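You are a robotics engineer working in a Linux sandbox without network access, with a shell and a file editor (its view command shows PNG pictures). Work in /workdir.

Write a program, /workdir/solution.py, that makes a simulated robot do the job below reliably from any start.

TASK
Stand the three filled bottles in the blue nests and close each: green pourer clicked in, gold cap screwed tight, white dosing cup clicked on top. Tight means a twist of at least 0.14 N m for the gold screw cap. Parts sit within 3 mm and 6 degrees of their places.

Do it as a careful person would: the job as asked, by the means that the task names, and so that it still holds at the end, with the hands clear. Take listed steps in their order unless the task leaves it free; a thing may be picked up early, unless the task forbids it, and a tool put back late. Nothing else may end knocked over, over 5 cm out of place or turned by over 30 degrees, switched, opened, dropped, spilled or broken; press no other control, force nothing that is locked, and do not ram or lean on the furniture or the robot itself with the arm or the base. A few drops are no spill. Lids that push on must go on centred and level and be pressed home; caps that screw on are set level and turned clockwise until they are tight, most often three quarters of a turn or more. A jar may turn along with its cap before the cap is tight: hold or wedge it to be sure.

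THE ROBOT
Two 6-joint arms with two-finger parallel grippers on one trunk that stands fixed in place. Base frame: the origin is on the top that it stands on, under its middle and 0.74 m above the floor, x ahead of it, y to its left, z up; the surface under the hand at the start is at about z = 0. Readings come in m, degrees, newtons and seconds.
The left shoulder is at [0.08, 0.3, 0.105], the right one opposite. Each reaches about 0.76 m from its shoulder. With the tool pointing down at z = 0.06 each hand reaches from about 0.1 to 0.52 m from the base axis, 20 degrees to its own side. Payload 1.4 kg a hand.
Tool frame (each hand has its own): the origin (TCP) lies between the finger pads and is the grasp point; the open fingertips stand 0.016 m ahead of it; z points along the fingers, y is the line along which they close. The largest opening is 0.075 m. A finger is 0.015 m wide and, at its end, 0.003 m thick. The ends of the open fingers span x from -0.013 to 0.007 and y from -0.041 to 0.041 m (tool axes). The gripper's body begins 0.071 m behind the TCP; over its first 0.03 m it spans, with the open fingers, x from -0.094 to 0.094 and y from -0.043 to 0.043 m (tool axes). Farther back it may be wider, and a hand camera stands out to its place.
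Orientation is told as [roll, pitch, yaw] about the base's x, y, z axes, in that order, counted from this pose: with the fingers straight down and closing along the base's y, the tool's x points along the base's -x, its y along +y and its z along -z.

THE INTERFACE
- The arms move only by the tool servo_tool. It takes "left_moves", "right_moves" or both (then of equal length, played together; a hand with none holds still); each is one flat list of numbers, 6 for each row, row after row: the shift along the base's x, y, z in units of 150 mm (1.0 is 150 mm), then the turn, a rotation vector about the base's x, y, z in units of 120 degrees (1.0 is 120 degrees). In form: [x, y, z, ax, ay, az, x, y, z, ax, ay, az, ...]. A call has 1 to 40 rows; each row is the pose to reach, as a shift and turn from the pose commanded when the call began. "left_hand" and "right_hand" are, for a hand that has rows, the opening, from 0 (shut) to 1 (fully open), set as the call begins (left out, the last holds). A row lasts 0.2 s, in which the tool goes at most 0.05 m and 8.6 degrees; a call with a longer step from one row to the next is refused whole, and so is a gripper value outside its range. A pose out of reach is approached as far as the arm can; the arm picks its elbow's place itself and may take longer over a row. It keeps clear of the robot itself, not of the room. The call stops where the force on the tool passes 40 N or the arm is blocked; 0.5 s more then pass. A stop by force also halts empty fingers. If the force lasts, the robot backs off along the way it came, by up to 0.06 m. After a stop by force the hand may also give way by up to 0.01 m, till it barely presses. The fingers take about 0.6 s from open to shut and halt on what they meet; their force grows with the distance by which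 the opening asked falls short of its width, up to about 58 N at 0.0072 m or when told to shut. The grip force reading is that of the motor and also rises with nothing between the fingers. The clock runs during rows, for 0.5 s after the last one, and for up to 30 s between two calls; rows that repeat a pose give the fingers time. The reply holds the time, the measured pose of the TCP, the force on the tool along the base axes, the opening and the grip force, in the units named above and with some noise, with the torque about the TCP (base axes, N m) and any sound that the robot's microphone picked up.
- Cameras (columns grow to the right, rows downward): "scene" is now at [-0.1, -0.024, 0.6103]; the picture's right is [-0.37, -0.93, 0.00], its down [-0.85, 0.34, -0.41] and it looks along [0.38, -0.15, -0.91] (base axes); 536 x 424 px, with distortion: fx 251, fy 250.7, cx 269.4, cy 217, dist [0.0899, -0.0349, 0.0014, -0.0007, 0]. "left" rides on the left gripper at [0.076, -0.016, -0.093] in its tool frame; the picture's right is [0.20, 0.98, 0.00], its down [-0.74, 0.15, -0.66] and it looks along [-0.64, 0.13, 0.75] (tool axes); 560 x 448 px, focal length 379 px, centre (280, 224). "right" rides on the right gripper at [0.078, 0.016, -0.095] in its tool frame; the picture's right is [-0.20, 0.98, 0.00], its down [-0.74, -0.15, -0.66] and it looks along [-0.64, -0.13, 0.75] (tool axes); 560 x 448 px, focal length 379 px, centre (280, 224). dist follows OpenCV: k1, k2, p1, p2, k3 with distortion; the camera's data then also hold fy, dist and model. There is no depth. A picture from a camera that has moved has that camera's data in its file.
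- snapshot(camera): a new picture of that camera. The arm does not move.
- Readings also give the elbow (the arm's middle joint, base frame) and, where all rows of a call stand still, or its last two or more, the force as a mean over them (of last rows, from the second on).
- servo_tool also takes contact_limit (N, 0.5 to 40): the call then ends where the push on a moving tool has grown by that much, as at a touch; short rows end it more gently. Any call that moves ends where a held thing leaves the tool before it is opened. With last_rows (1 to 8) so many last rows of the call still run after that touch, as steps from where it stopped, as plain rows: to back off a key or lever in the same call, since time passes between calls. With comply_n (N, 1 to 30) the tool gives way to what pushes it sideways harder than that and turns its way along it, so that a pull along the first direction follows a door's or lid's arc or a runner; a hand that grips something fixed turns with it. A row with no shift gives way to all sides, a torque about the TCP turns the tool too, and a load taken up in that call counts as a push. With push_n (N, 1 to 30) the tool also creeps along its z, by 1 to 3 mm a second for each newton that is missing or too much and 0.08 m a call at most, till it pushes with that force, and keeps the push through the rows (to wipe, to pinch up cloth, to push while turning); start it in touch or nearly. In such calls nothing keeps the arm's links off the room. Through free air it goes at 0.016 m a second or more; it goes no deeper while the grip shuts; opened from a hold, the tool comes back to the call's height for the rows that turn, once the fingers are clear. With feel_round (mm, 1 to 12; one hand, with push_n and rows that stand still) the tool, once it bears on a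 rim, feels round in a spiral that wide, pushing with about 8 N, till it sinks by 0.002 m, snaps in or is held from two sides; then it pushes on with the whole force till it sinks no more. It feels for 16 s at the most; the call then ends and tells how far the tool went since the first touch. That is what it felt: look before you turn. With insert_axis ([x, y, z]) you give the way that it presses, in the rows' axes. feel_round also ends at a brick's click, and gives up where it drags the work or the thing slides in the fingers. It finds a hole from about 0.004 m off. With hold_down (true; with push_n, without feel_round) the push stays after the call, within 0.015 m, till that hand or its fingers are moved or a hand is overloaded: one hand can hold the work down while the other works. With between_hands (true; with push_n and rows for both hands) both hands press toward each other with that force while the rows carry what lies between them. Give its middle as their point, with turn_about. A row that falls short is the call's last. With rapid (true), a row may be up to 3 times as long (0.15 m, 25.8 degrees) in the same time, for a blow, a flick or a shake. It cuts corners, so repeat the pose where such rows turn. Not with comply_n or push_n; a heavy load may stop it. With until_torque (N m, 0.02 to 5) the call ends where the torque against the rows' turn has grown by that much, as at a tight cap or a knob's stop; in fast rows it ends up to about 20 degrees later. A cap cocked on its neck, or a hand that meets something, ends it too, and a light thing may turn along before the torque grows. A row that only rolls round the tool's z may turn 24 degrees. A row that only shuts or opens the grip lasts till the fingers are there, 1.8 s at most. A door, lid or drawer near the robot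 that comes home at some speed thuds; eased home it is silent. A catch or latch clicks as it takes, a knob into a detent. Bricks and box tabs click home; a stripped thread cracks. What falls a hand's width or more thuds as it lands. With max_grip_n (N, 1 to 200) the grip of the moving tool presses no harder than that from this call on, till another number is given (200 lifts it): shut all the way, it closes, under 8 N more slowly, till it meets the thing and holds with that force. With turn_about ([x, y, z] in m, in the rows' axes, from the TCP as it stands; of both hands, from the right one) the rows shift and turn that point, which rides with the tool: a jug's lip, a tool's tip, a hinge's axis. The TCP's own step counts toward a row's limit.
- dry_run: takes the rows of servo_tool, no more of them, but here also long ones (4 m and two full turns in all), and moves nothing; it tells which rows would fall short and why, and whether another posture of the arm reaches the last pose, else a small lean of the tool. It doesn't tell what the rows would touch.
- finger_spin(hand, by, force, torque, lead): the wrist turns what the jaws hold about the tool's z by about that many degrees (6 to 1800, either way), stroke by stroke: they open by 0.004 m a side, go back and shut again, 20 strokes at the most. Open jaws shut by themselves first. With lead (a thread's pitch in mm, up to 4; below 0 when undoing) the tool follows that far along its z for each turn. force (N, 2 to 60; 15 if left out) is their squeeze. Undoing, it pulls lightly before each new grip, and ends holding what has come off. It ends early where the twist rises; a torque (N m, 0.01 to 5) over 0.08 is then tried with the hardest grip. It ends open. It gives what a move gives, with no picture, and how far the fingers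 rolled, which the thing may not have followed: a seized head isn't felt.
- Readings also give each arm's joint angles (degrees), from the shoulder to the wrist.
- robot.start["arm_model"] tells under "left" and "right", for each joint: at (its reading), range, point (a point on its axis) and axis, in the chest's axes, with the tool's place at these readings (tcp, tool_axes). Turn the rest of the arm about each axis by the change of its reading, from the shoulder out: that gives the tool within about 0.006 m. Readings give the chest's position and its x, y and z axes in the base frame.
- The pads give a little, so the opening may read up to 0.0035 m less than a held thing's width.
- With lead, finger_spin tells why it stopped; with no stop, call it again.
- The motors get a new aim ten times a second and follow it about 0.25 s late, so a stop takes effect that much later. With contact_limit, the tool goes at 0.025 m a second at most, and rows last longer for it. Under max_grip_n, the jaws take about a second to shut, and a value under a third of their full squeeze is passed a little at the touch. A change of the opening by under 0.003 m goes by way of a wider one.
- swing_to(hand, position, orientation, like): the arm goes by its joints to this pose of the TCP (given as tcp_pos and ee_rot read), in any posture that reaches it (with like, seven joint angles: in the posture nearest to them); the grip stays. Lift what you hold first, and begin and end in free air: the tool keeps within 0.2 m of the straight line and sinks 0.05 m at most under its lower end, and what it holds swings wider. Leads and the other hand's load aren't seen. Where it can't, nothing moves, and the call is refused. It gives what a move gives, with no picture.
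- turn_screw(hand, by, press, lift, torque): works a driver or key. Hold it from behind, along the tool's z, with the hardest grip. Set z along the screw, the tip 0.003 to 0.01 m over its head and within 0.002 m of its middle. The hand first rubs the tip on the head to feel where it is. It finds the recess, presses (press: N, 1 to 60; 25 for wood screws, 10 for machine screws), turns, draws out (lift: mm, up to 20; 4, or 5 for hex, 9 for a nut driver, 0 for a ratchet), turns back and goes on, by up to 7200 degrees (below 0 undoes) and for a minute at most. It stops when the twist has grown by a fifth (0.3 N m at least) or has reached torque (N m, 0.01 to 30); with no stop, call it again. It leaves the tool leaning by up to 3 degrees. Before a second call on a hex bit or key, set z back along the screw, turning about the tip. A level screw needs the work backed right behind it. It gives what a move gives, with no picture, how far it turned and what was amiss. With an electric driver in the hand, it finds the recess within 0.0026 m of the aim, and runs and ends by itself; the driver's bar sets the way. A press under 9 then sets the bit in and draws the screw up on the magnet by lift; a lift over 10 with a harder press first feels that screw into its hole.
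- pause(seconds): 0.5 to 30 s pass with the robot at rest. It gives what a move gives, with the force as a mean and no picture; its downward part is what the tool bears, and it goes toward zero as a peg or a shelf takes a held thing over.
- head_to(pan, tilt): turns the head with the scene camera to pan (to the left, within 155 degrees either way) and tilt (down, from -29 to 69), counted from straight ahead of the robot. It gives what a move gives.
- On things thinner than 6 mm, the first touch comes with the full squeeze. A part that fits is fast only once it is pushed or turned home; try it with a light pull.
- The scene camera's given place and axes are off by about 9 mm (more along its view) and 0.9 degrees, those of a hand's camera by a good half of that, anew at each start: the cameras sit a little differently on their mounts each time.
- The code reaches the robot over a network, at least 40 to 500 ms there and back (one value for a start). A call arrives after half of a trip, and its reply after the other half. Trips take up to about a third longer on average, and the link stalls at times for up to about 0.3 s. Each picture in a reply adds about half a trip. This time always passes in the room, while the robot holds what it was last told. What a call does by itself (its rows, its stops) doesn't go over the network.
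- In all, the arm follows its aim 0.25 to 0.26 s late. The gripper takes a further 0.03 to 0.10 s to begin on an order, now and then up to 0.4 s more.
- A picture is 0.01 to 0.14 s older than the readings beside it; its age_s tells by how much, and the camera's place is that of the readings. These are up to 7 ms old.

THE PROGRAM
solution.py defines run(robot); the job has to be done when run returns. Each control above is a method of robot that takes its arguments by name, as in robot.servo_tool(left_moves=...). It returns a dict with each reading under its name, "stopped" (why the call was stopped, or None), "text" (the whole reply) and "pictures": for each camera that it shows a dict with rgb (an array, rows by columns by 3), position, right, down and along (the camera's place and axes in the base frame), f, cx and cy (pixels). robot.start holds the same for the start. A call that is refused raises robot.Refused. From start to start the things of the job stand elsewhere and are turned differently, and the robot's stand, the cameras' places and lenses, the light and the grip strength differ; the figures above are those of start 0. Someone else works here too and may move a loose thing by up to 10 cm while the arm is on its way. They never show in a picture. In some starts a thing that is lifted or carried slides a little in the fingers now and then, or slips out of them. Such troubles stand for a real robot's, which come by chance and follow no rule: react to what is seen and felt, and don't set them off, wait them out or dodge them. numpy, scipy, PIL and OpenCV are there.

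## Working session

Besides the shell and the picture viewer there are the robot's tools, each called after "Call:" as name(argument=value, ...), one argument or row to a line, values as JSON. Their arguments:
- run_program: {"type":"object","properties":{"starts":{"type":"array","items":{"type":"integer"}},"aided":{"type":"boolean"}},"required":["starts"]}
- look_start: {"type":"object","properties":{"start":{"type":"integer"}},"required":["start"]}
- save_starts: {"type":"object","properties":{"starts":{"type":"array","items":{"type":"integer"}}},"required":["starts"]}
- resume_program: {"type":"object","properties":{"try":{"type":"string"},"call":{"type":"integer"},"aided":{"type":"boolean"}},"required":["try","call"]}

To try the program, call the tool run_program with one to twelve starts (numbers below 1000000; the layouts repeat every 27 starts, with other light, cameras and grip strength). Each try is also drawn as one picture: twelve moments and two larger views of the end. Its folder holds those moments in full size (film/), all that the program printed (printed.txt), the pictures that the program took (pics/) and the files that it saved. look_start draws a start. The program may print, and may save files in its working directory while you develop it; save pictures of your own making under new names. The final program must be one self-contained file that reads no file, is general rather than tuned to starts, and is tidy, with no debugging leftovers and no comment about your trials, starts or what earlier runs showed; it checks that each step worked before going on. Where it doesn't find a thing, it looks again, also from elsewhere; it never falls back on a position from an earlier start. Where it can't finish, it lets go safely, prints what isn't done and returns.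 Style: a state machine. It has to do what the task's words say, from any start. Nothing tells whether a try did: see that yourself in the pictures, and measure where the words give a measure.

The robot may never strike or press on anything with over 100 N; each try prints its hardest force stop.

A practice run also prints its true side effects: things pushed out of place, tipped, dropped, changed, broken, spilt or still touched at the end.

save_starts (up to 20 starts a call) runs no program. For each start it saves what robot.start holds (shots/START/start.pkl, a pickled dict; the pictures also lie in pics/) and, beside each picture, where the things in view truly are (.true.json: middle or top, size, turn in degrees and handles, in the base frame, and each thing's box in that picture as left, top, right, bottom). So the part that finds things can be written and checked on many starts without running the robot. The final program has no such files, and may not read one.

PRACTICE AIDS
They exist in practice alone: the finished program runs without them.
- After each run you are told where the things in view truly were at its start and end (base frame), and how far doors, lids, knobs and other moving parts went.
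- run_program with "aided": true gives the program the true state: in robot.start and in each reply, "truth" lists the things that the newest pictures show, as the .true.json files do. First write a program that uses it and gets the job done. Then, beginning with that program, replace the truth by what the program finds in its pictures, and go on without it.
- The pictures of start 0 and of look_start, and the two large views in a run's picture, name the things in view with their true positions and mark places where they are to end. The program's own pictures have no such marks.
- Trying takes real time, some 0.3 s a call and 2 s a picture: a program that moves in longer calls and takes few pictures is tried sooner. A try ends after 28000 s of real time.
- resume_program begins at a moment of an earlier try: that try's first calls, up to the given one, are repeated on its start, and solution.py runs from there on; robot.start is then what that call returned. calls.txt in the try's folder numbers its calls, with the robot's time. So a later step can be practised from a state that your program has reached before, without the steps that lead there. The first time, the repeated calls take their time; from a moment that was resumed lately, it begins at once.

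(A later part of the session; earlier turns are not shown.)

View /workdir/dev/s0.png

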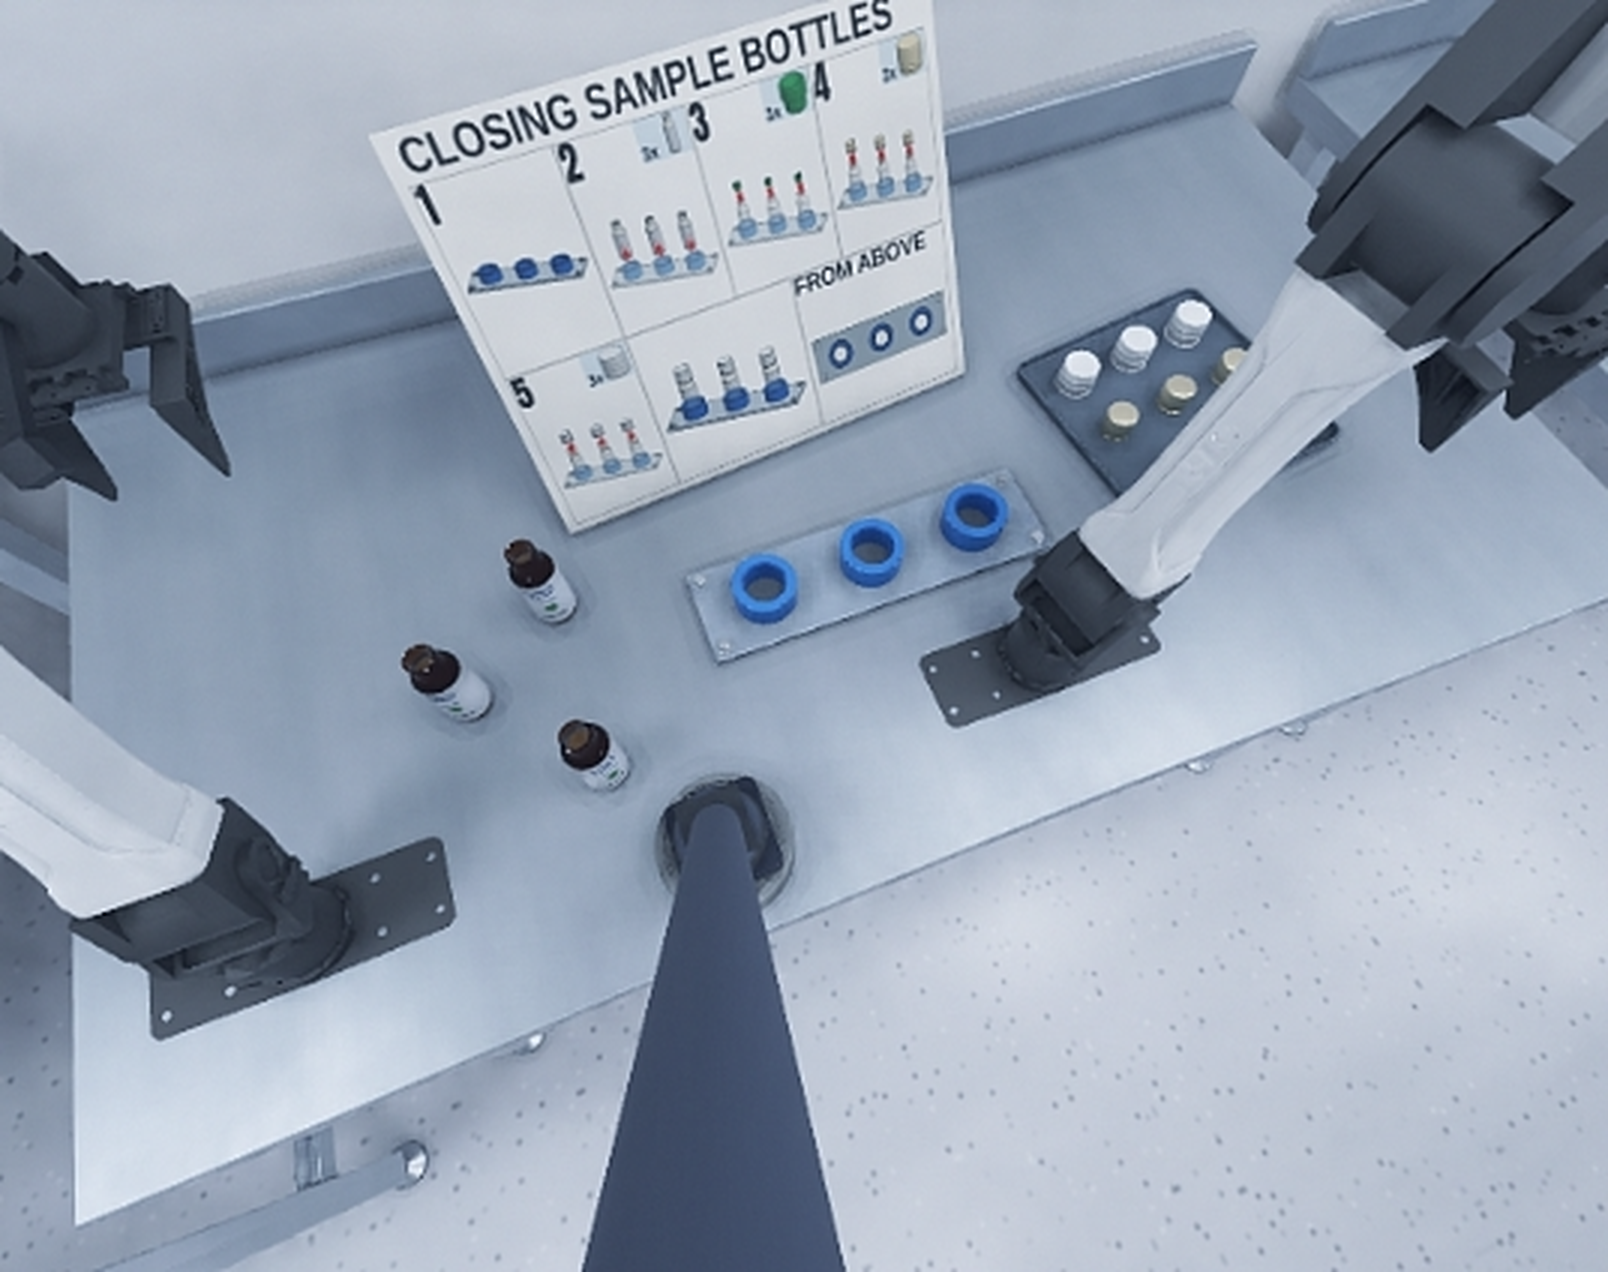

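View /workdir/dev/m0.png

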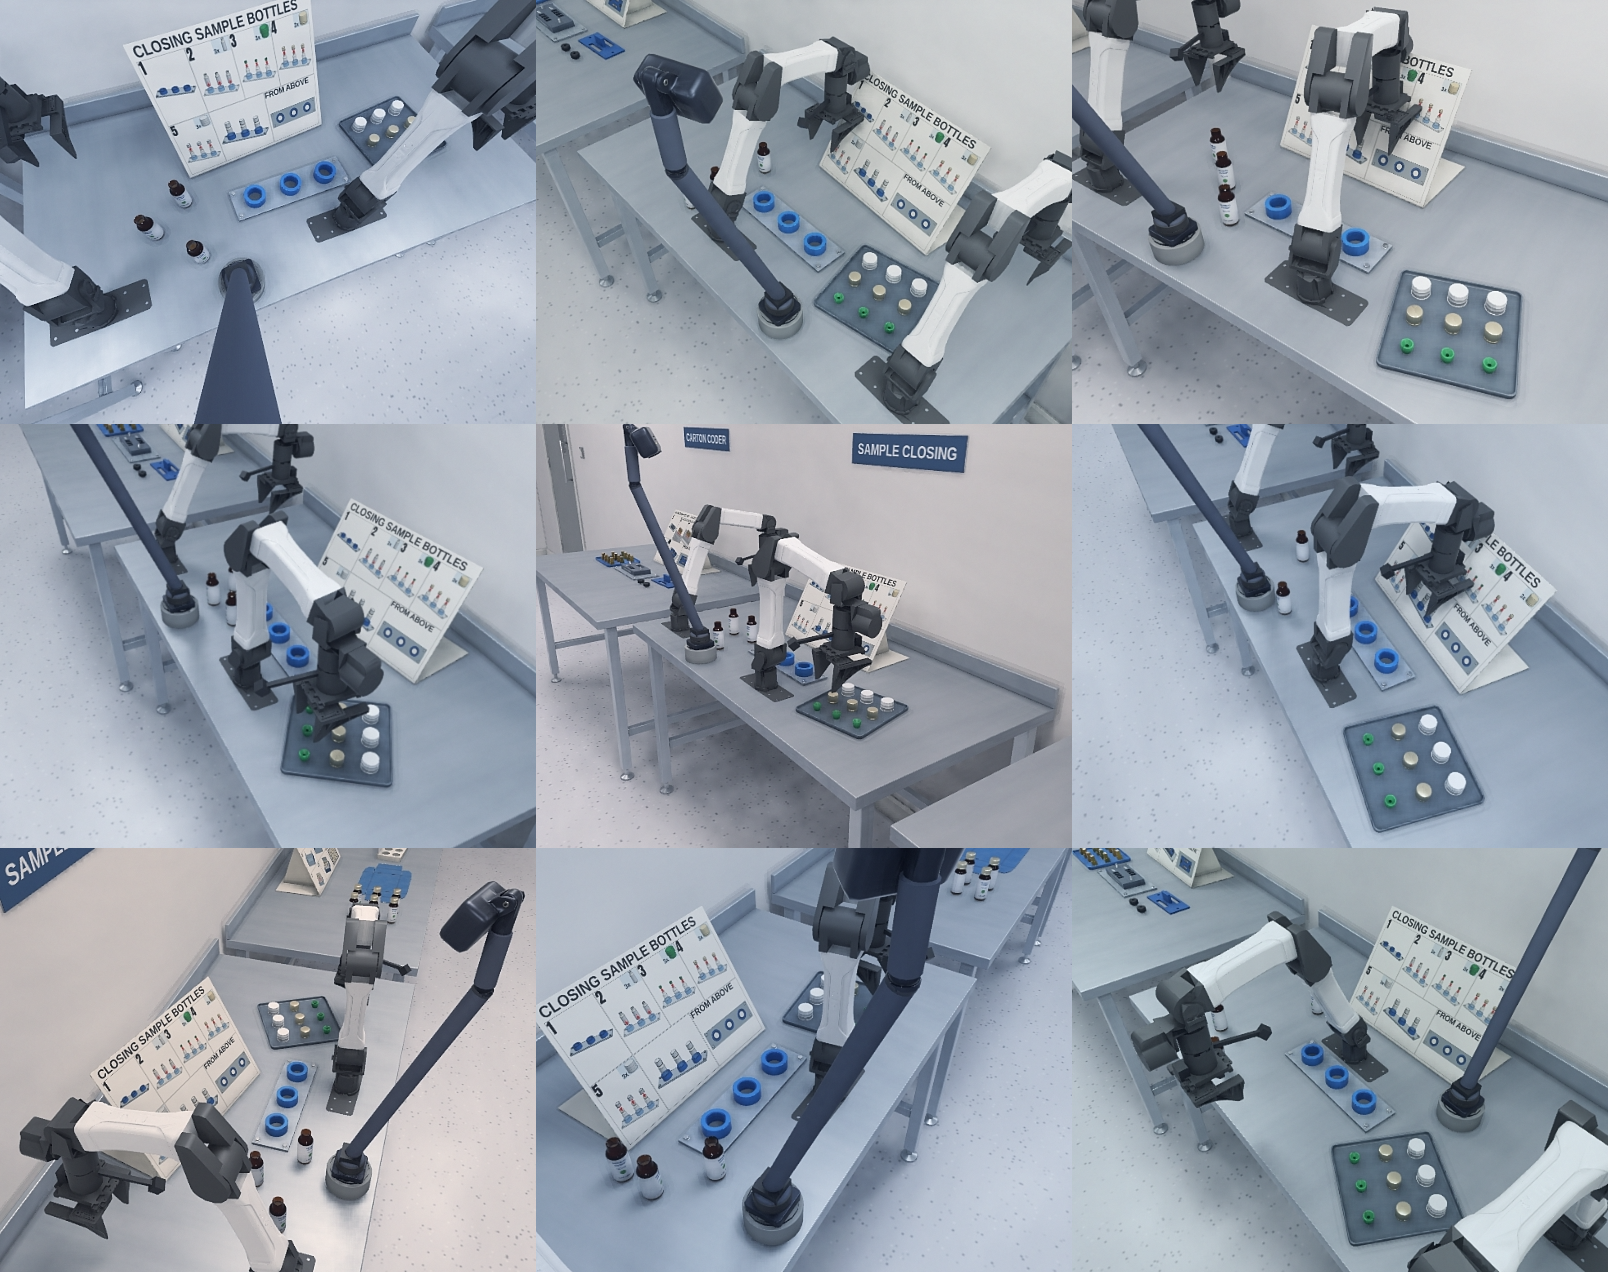

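View /workdir/dev/m1.png

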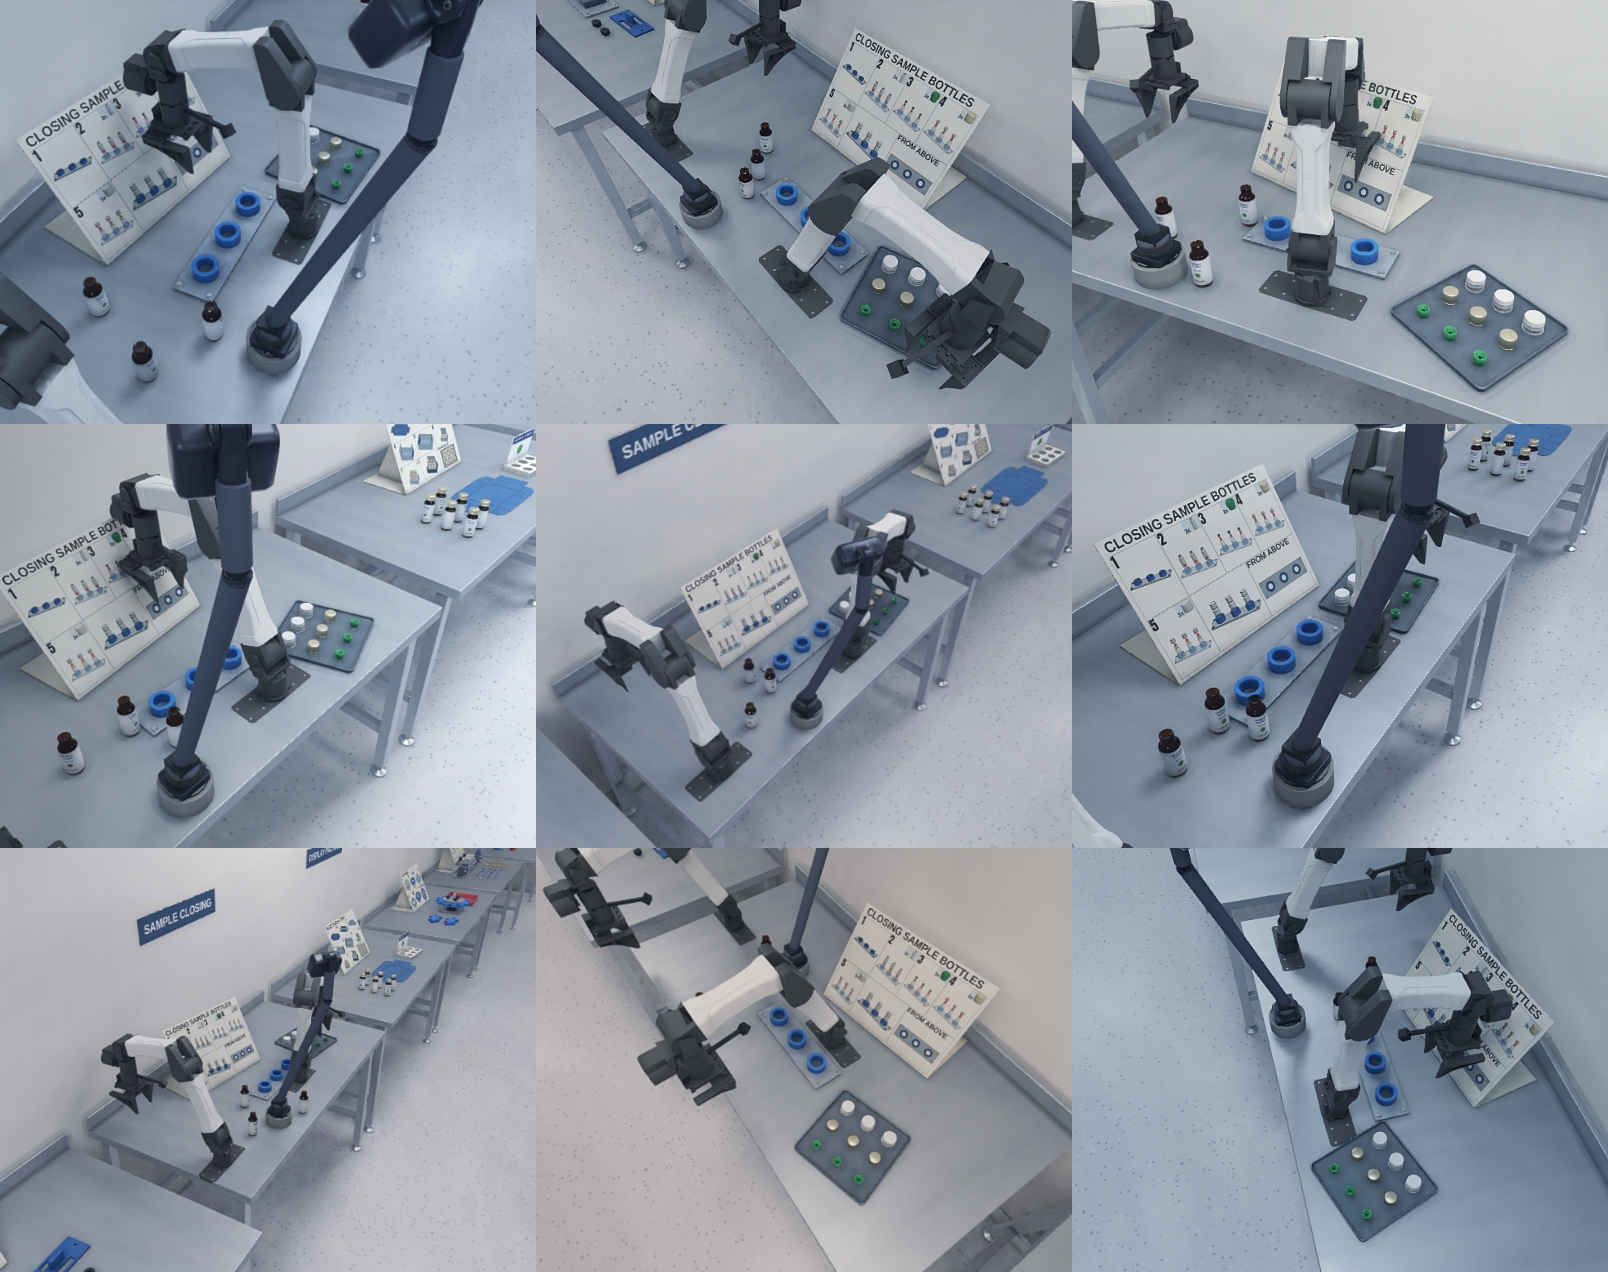

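View /workdir/dev/m2.png

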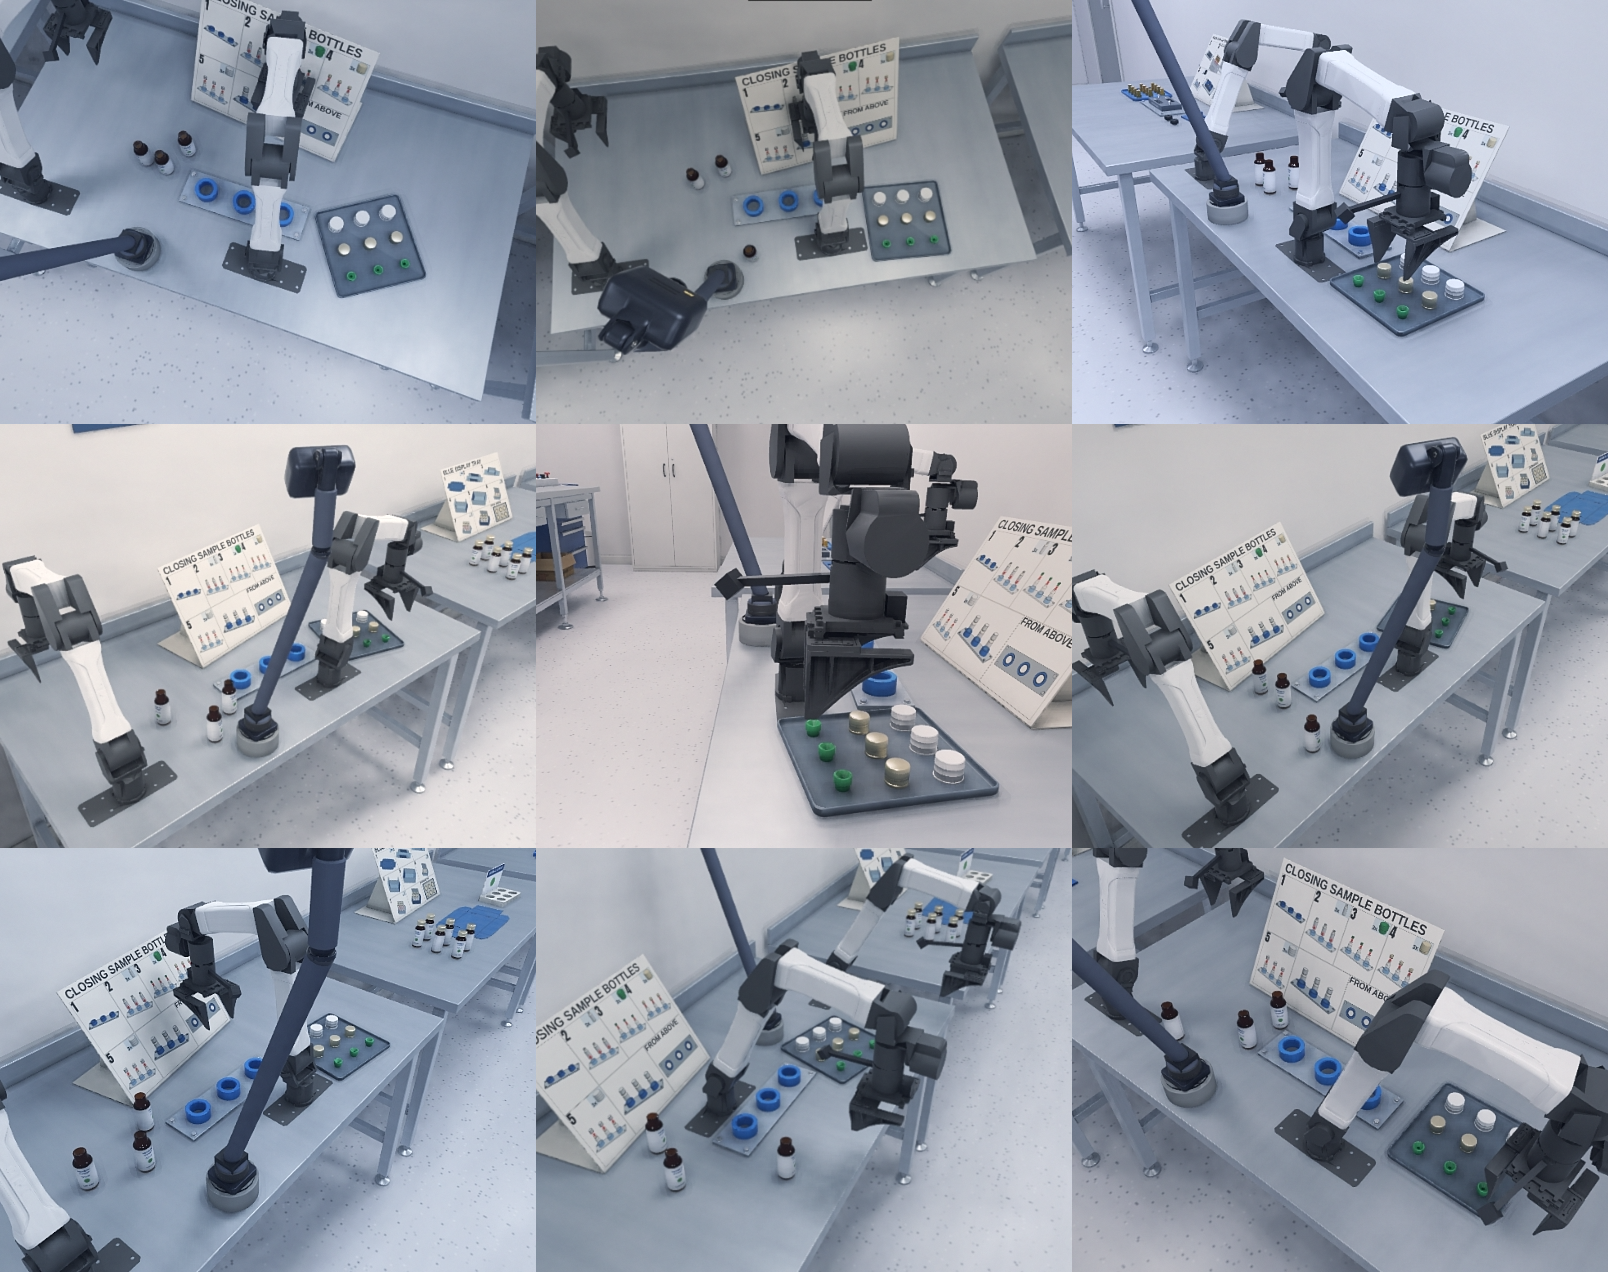

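```bash
cd /workdir; python3 -c "
import pickle,json,numpy as np
names=set()
for s in range(27):
    d=pickle.load(open(f'shots/{s}/start.pkl','rb'))
    for c in ['scene','left','right']:
      t=json.load(open(f'shots/{s}/pics/000_{c}.true.json'))['things']
      names|=set(x['name'] for x in t)
    t=json.load(open(f'shots/{s}/pics/000_scene.true.json'))['things']
    print(s,[x for x in t if x['name'] not in ('filled amber bottle','green pourer','gold screw cap','white dosing cup','grey closure tray')])
    p=d['pictures']
    print('   ',d['left_ee_rot'],d['right_ee_rot'],[(c,p[c]['f'],p[c]['cx'],p[c]['cy'],p[c].get('dist'),p[c].get('model'),p[c]['rgb'].shape) for c in p])
print(names)
"
```

```text
0 []
    [-0.2, 1.3, 0.1] [-0.7, 0.7, -0.3] [('scene', 251.0, 269.4, 217.0, array([ 0.0899, -0.0349,  0.0014, -0.0007,  0.    ]), 'radial', (424, 536, 3)), ('right', 379.3, 280.0, 224.0, None, None, (448, 560, 3)), ('left', 379.3, 280.0, 224.0, None, None, (448, 560, 3))]
1 [{'name': 'leaflet', 'centre': [0.492, 0.105, 0.133], 'size': [0.42, 0.193, 0.265], 'yaw': -94.0, 'tilt': 0, 'foot_top_z': [0.0, 0.265], 'box': [283, 70, 456, 256]}]
    [-0.4, 0.9, 0.0] [0.3, 0.7, -0.2] [('scene', 568.3, 269.4, 217.0, array([ 0.0899, -0.0349,  0.0014, -0.0007,  0.    ]), 'radial', (424, 536, 3)), ('right', 379.3, 280.0, 224.0, None, None, (448, 560, 3)), ('left', 379.3, 280.0, 224.0, None, None, (448, 560, 3))]
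2 [{'name': 'leaflet', 'centre': [0.487, -0.145, 0.133], 'size': [0.42, 0.193, 0.265], 'yaw': -93.0, 'tilt': 0, 'foot_top_z': [0.0, 0.265], 'box': [208, 24, 401, 209]}]
    [-0.4, 1.1, 0.0] [-0.3, 1.8, -0.1] [('scene', 553.3, 269.4, 217.0, array([ 0.0899, -0.0349,  0.0014, -0.0007,  0.    ]), 'radial', (424, 536, 3)), ('right', 379.3, 280.0, 224.0, None, None, (448, 560, 3)), ('left', 379.3, 280.0, 224.0, None, None, (448, 560, 3))]
3 []
    [-0.2, 0.8, 0.1] [0.2, 0.7, -0.3] [('scene', 568.3, 269.4, 217.0, array([ 0.0899, -0.0349,  0.0014, -0.0007,  0.    ]), 'radial', (424, 536, 3)), ('right', 379.3, 280.0, 224.0, None, None, (448, 560, 3)), ('left', 379.3, 280.0, 224.0, None, None, (448, 560, 3))]
4 []
    [-0.4, 2.0, 0.1] [0.1, 0.6, -0.3] [('scene', 568.3, 269.4, 217.0, array([ 0.0899, -0.0349,  0.0014, -0.0007,  0.    ]), 'radial', (424, 536, 3)), ('right', 379.3, 280.0, 224.0, None, None, (448, 560, 3)), ('left', 379.3, 280.0, 224.0, None, None, (448, 560, 3))]
5 [{'name': 'leaflet', 'centre': [0.407, -0.288, 0.133], 'size': [0.42, 0.193, 0.265], 'yaw': -92.0, 'tilt': 0, 'foot_top_z': [0.0, 0.265], 'box': [303, 98, 486, 272]}]
    [-0.3, 0.8, 0.1] [0.2, 1.9, -0.1] [('scene', 459.8, 269.4, 217.0, array([ 0.0899, -0.0349,  0.0014, -0.0007,  0.    ]), 'radial', (424, 536, 3)), ('right', 379.3, 280.0, 224.0, None, None, (448, 560, 3)), ('left', 379.3, 280.0, 224.0, None, None, (448, 560, 3))]
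6 [{'name': 'leaflet', 'centre': [0.435, -0.102, 0.133], 'size': [0.42, 0.193, 0.265], 'yaw': -103.0, 'tilt': 0, 'foot_top_z': [0.0, 0.265], 'box': [89, 128, 260, 333]}]
    [-0.3, 0.9, 0.1] [-0.2, 0.7, -0.4] [('scene', 568.3, 269.4, 217.0, array([ 0.0899, -0.0349,  0.0014, -0.0007,  0.    ]), 'radial', (424, 536, 3)), ('right', 379.3, 280.0, 224.0, None, None, (448, 560, 3)), ('left', 379.3, 280.0, 224.0, None, None, (448, 560, 3))]
7 []
    [-0.4, 1.0, 0.0] [-0.1, 0.3, -0.3] [('scene', 568.3, 269.4, 217.0, array([ 0.0899, -0.0349,  0.0014, -0.0007,  0.    ]), 'radial', (424, 536, 3)), ('right', 379.3, 280.0, 224.0, None, None, (448, 560, 3)), ('left', 379.3, 280.0, 224.0, None, None, (448, 560, 3))]
8 []
    [-0.3, 1.3, 0.0] [0.4, 1.6, -0.1] [('scene', 472.9, 269.4, 217.0, array([ 0.0899, -0.0349,  0.0014, -0.0007,  0.    ]), 'radial', (424, 536, 3)), ('right', 379.3, 280.0, 224.0, None, None, (448, 560, 3)), ('left', 379.3, 280.0, 224.0, None, None, (448, 560, 3))]
9 [{'name': 'leaflet', 'centre': [0.447, -0.26, 0.133], 'size': [0.42, 0.193, 0.265], 'yaw': -101.0, 'tilt': 0, 'foot_top_z': [0.0, 0.265], 'box': [14, 70, 230, 267]}]
    [-0.3, 2.1, 0.1] [0.3, 1.2, 0.0] [('scene', 542.7, 269.4, 217.0, array([ 0.0899, -0.0349,  0.0014, -0.0007,  0.    ]), 'radial', (424, 536, 3)), ('right', 379.3, 280.0, 224.0, None, None, (448, 560, 3)), ('left', 379.3, 280.0, 224.0, None, None, (448, 560, 3))]
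10 []
    [-0.4, 0.3, 0.0] [0.2, 0.5, -0.5] [('scene', 446.2, 269.4, 217.0, array([ 0.0899, -0.0349,  0.0014, -0.0007,  0.    ]), 'radial', (424, 536, 3)), ('right', 379.3, 280.0, 224.0, None, None, (448, 560, 3)), ('left', 379.3, 280.0, 224.0, None, None, (448, 560, 3))]
11 [{'name': 'leaflet', 'centre': [0.439, -0.183, 0.133], 'size': [0.42, 0.193, 0.265], 'yaw': -106.0, 'tilt': 0, 'foot_top_z': [0.0, 0.265], 'box': [178, 59, 362, 235]}]
    [-0.3, 1.0, 0.1] [0.2, 0.9, -0.2] [('scene', 568.3, 269.4, 217.0, array([ 0.0899, -0.0349,  0.0014, -0.0007,  0.    ]), 'radial', (424, 536, 3)), ('right', 379.3, 280.0, 224.0, None, None, (448, 560, 3)), ('left', 379.3, 280.0, 224.0, None, None, (448, 560, 3))]
12 [{'name': 'leaflet', 'centre': [0.481, -0.184, 0.133], 'size': [0.42, 0.193, 0.265], 'yaw': -81.0, 'tilt': 0, 'foot_top_z': [0.0, 0.265], 'box': [-9, 92, 200, 278]}]
    [-0.4, 1.2, 0.0] [0.3, 2.1, -0.1] [('scene', 521.6, 269.4, 217.0, array([ 0.0899, -0.0349,  0.0014, -0.0007,  0.    ]), 'radial', (424, 536, 3)), ('right', 379.3, 280.0, 224.0, None, None, (448, 560, 3)), ('left', 379.3, 280.0, 224.0, None, None, (448, 560, 3))]
13 []
    [-0.4, 1.2, 0.1] [0.1, 0.3, -0.3] [('scene', 568.3, 269.4, 217.0, array([ 0.0899, -0.0349,  0.0014, -0.0007,  0.    ]), 'radial', (424, 536, 3)), ('right', 379.3, 280.0, 224.0, None, None, (448, 560, 3)), ('left', 379.3, 280.0, 224.0, None, None, (448, 560, 3))]
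14 []
    [-0.3, 0.9, 0.1] [0.2, 0.2, -0.5] [('scene', 568.3, 269.4, 217.0, array([ 0.0899, -0.0349,  0.0014, -0.0007,  0.    ]), 'radial', (424, 536, 3)), ('right', 379.3, 280.0, 224.0, None, None, (448, 560, 3)), ('left', 379.3, 280.0, 224.0, None, None, (448, 560, 3))]
15 []
    [-0.4, 1.4, 0.0] [0.0, 0.3, -0.3] [('scene', 568.3, 269.4, 217.0, array([ 0.0899, -0.0349,  0.0014, -0.0007,  0.    ]), 'radial', (424, 536, 3)), ('right', 379.3, 280.0, 224.0, None, None, (448, 560, 3)), ('left', 379.3, 280.0, 224.0, None, None, (448, 560, 3))]
16 []
    [-0.4, 0.8, 0.0] [0.4, 0.9, -0.1] [('scene', 378.6, 269.4, 217.0, array([ 0.0899, -0.0349,  0.0014, -0.0007,  0.    ]), 'radial', (424, 536, 3)), ('right', 379.3, 280.0, 224.0, None, None, (448, 560, 3)), ('left', 379.3, 280.0, 224.0, None, None, (448, 560, 3))]
17 [{'name': 'leaflet', 'centre': [0.453, -0.159, 0.133], 'size': [0.42, 0.193, 0.265], 'yaw': -78.0, 'tilt': 0, 'foot_top_z': [0.0, 0.265], 'box': [331, 59, 484, 261]}]
    [-0.2, 0.9, 0.1] [0.4, 0.9, -0.1] [('scene', 567.3, 269.4, 217.0, array([ 0.0899, -0.0349,  0.0014, -0.0007,  0.    ]), 'radial', (424, 536, 3)), ('right', 379.3, 280.0, 224.0, None, None, (448, 560, 3)), ('left', 379.3, 280.0, 224.0, None, None, (448, 560, 3))]
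18 [{'name': 'leaflet', 'centre': [0.499, -0.183, 0.133], 'size': [0.42, 0.193, 0.265], 'yaw': -97.0, 'tilt': 0, 'foot_top_z': [0.0, 0.265], 'box': [190, -2, 381, 162]}]
    [-0.3, 1.0, 0.1] [-0.1, 1.9, -0.1] [('scene', 457.6, 269.4, 217.0, array([ 0.0899, -0.0349,  0.0014, -0.0007,  0.    ]), 'radial', (424, 536, 3)), ('right', 379.3, 280.0, 224.0, None, None, (448, 560, 3)), ('left', 379.3, 280.0, 224.0, None, None, (448, 560, 3))]
19 [{'name': 'leaflet', 'centre': [0.417, -0.328, 0.133], 'size': [0.42, 0.193, 0.265], 'yaw': -82.0, 'tilt': 0, 'foot_top_z': [0.0, 0.265], 'box': [199, 37, 363, 175]}]
    [-0.3, 0.9, 0.1] [0.3, 1.2, -0.1] [('scene', 420.4, 269.4, 217.0, array([ 0.0899, -0.0349,  0.0014, -0.0007,  0.    ]), 'radial', (424, 536, 3)), ('right', 379.3, 280.0, 224.0, None, None, (448, 560, 3)), ('left', 379.3, 280.0, 224.0, None, None, (448, 560, 3))]
20 []
    [-0.4, 1.0, 0.0] [0.1, 0.2, -0.4] [('scene', 568.3, 269.4, 217.0, array([ 0.0899, -0.0349,  0.0014, -0.0007,  0.    ]), 'radial', (424, 536, 3)), ('right', 379.3, 280.0, 224.0, None, None, (448, 560, 3)), ('left', 379.3, 280.0, 224.0, None, None, (448, 560, 3))]
21 []
    [-0.3, 0.7, 0.1] [0.3, 0.6, -0.4] [('scene', 536.1, 269.4, 217.0, array([ 0.0899, -0.0349,  0.0014, -0.0007,  0.    ]), 'radial', (424, 536, 3)), ('right', 379.3, 280.0, 224.0, None, None, (448, 560, 3)), ('left', 379.3, 280.0, 224.0, None, None, (448, 560, 3))]
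22 []
    [-0.3, 1.1, 0.1] [0.1, 0.3, -0.4] [('scene', 533.7, 269.4, 217.0, array([ 0.0899, -0.0349,  0.0014, -0.0007,  0.    ]), 'radial', (424, 536, 3)), ('right', 379.3, 280.0, 224.0, None, None, (448, 560, 3)), ('left', 379.3, 280.0, 224.0, None, None, (448, 560, 3))]
23 [{'name': 'leaflet', 'centre': [0.466, -0.12, 0.133], 'size': [0.42, 0.193, 0.265], 'yaw': -82.0, 'tilt': 0, 'foot_top_z': [0.0, 0.265], 'box': [96, 97, 253, 268]}]
    [-0.3, 0.7, 0.1] [0.1, 0.1, -0.4] [('scene', 565.8, 269.4, 217.0, array([ 0.0899, -0.0349,  0.0014, -0.0007,  0.    ]), 'radial', (424, 536, 3)), ('right', 379.3, 280.0, 224.0, None, None, (448, 560, 3)), ('left', 379.3, 280.0, 224.0, None, None, (448, 560, 3))]
24 [{'name': 'leaflet', 'centre': [0.464, -0.217, 0.133], 'size': [0.42, 0.193, 0.265], 'yaw': -79.0, 'tilt': 0, 'foot_top_z': [0.0, 0.265], 'box': [56, 80, 230, 260]}]
    [-0.2, 0.9, 0.0] [0.6, 1.0, 1.1] [('scene', 493.9, 269.4, 217.0, array([ 0.0899, -0.0349,  0.0014, -0.0007,  0.    ]), 'radial', (424, 536, 3)), ('right', 379.3, 280.0, 224.0, None, None, (448, 560, 3)), ('left', 379.3, 280.0, 224.0, None, None, (448, 560, 3))]
25 []
    [-0.4, 0.7, 0.0] [0.3, 1.8, -0.3] [('scene', 568.3, 269.4, 217.0, array([ 0.0899, -0.0349,  0.0014, -0.0007,  0.    ]), 'radial', (424, 536, 3)), ('right', 379.3, 280.0, 224.0, None, None, (448, 560, 3)), ('left', 379.3, 280.0, 224.0, None, None, (448, 560, 3))]
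26 [{'name': 'leaflet', 'centre': [0.396, -0.074, 0.133], 'size': [0.42, 0.193, 0.265], 'yaw': -92.0, 'tilt': 0, 'foot_top_z': [0.0, 0.265], 'box': [176, 9, 373, 199]}]
    [-0.3, 1.9, 0.1] [-0.6, 0.3, -0.3] [('scene', 534.5, 269.4, 217.0, array([ 0.0899, -0.0349,  0.0014, -0.0007,  0.    ]), 'radial', (424, 536, 3)), ('right', 379.3, 280.0, 224.0, None, None, (448, 560, 3)), ('left', 379.3, 280.0, 224.0, None, None, (448, 560, 3))]
{'green pourer', 'gold screw cap', 'leaflet', 'white dosing cup', 'filled amber bottle', 'grey closure tray'}
```

Call:
look_start(
  start=8,
)

```text
time_s: 0.0
left_tcp_pos: [0.397, 0.2964, 0.1133]
left_ee_rot: [-0.3, 1.3, 0.0]
left_wrist_force: [0.8, 0.3, 0.3]
left_wrist_torque: [-0.02, -0.02, 0.02]
left_opening: 0.0749
left_gripper_force: 0.0
left_joint angles: [0.4, 25.6, 0.0, 76.0, 79.6, 89.7, 0.4]
left_elbow: [0.1924, 0.298, 0.3403]
right_tcp_pos: [0.3988, -0.2965, 0.1196]
right_ee_rot: [0.4, 1.6, -0.1]
right_wrist_force: [0.4, 0.3, 0.5]
right_wrist_torque: [-0.02, 0.0, -0.01]
right_opening: 0.0751
right_gripper_force: 0.0
right_joint angles: [0.4, 26.5, 0.0, 73.3, 81.8, 89.6, 0.4]
right_elbow: [0.1984, -0.2992, 0.3398]
chest position: [-0.0, -0.0001, 0.1047]
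chest axes: [[1.0, 0.0, 0.0], [0.0, 1.0, 0.0], [0.0, 0.0, 1.0]]
pictures: runs/003_start8/pics/000_scene.png, runs/003_start8/pics/000_right.png, runs/003_start8/pics/000_left.png
```

Call:
look_start(
  start=1,
)

```text
time_s: 0.0
left_tcp_pos: [0.3985, 0.2961, 0.1166]
left_ee_rot: [-0.4, 0.9, 0.0]
left_wrist_force: [-0.2, 0.2, -0.1]
left_wrist_torque: [0.01, 0.02, 0.0]
left_opening: 0.075
left_gripper_force: 0.0
left_joint angles: [0.4, 25.6, 0.0, 75.1, 80.1, 89.6, 0.4]
left_elbow: [0.1915, 0.2984, 0.3426]
right_tcp_pos: [0.3994, -0.2965, 0.123]
right_ee_rot: [0.3, 0.7, -0.2]
right_wrist_force: [-0.3, 0.1, -0.3]
right_wrist_torque: [-0.03, 0.01, -0.01]
right_opening: 0.0751
right_gripper_force: 0.1
right_joint angles: [0.4, 25.8, 0.0, 73.4, 81.5, 89.7, 0.6]
right_elbow: [0.1942, -0.2935, 0.3429]
chest position: [0.0, -0.0001, 0.105]
chest axes: [[1.0, 0.0, 0.0], [0.0, 1.0, 0.0], [0.0, 0.0, 1.0]]
pictures: runs/004_start1/pics/000_scene.png, runs/004_start1/pics/000_right.png, runs/004_start1/pics/000_left.png
```

View /workdir/runs/003_start8/pics/000_scene.png

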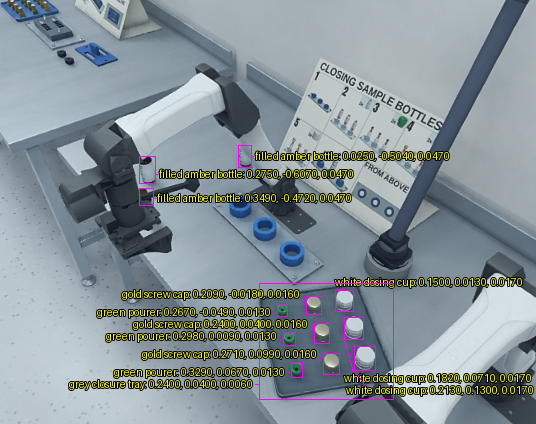

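```bash
cd /workdir; python3 -c "
import pickle,json,numpy as np
from PIL import Image
ims=[]
for s in [2,3,4,5,6,7,9,13,20,22,10,26]:
    d=pickle.load(open(f'shots/{s}/start.pkl','rb'))
    ims.append(d['pictures']['right']['rgb'])
Image.fromarray(np.vstack([np.hstack(ims[r*3:r*3+3]) for r in range(4)])).save(f'dev/m0.png')
d=pickle.load(open(f'shots/22/start.pkl','rb'))
Image.fromarray(d['pictures']['scene']['rgb']).resize((1608,1272),Image.LANCZOS).save('dev/s0.png')
"
```

```text
(no output)
```

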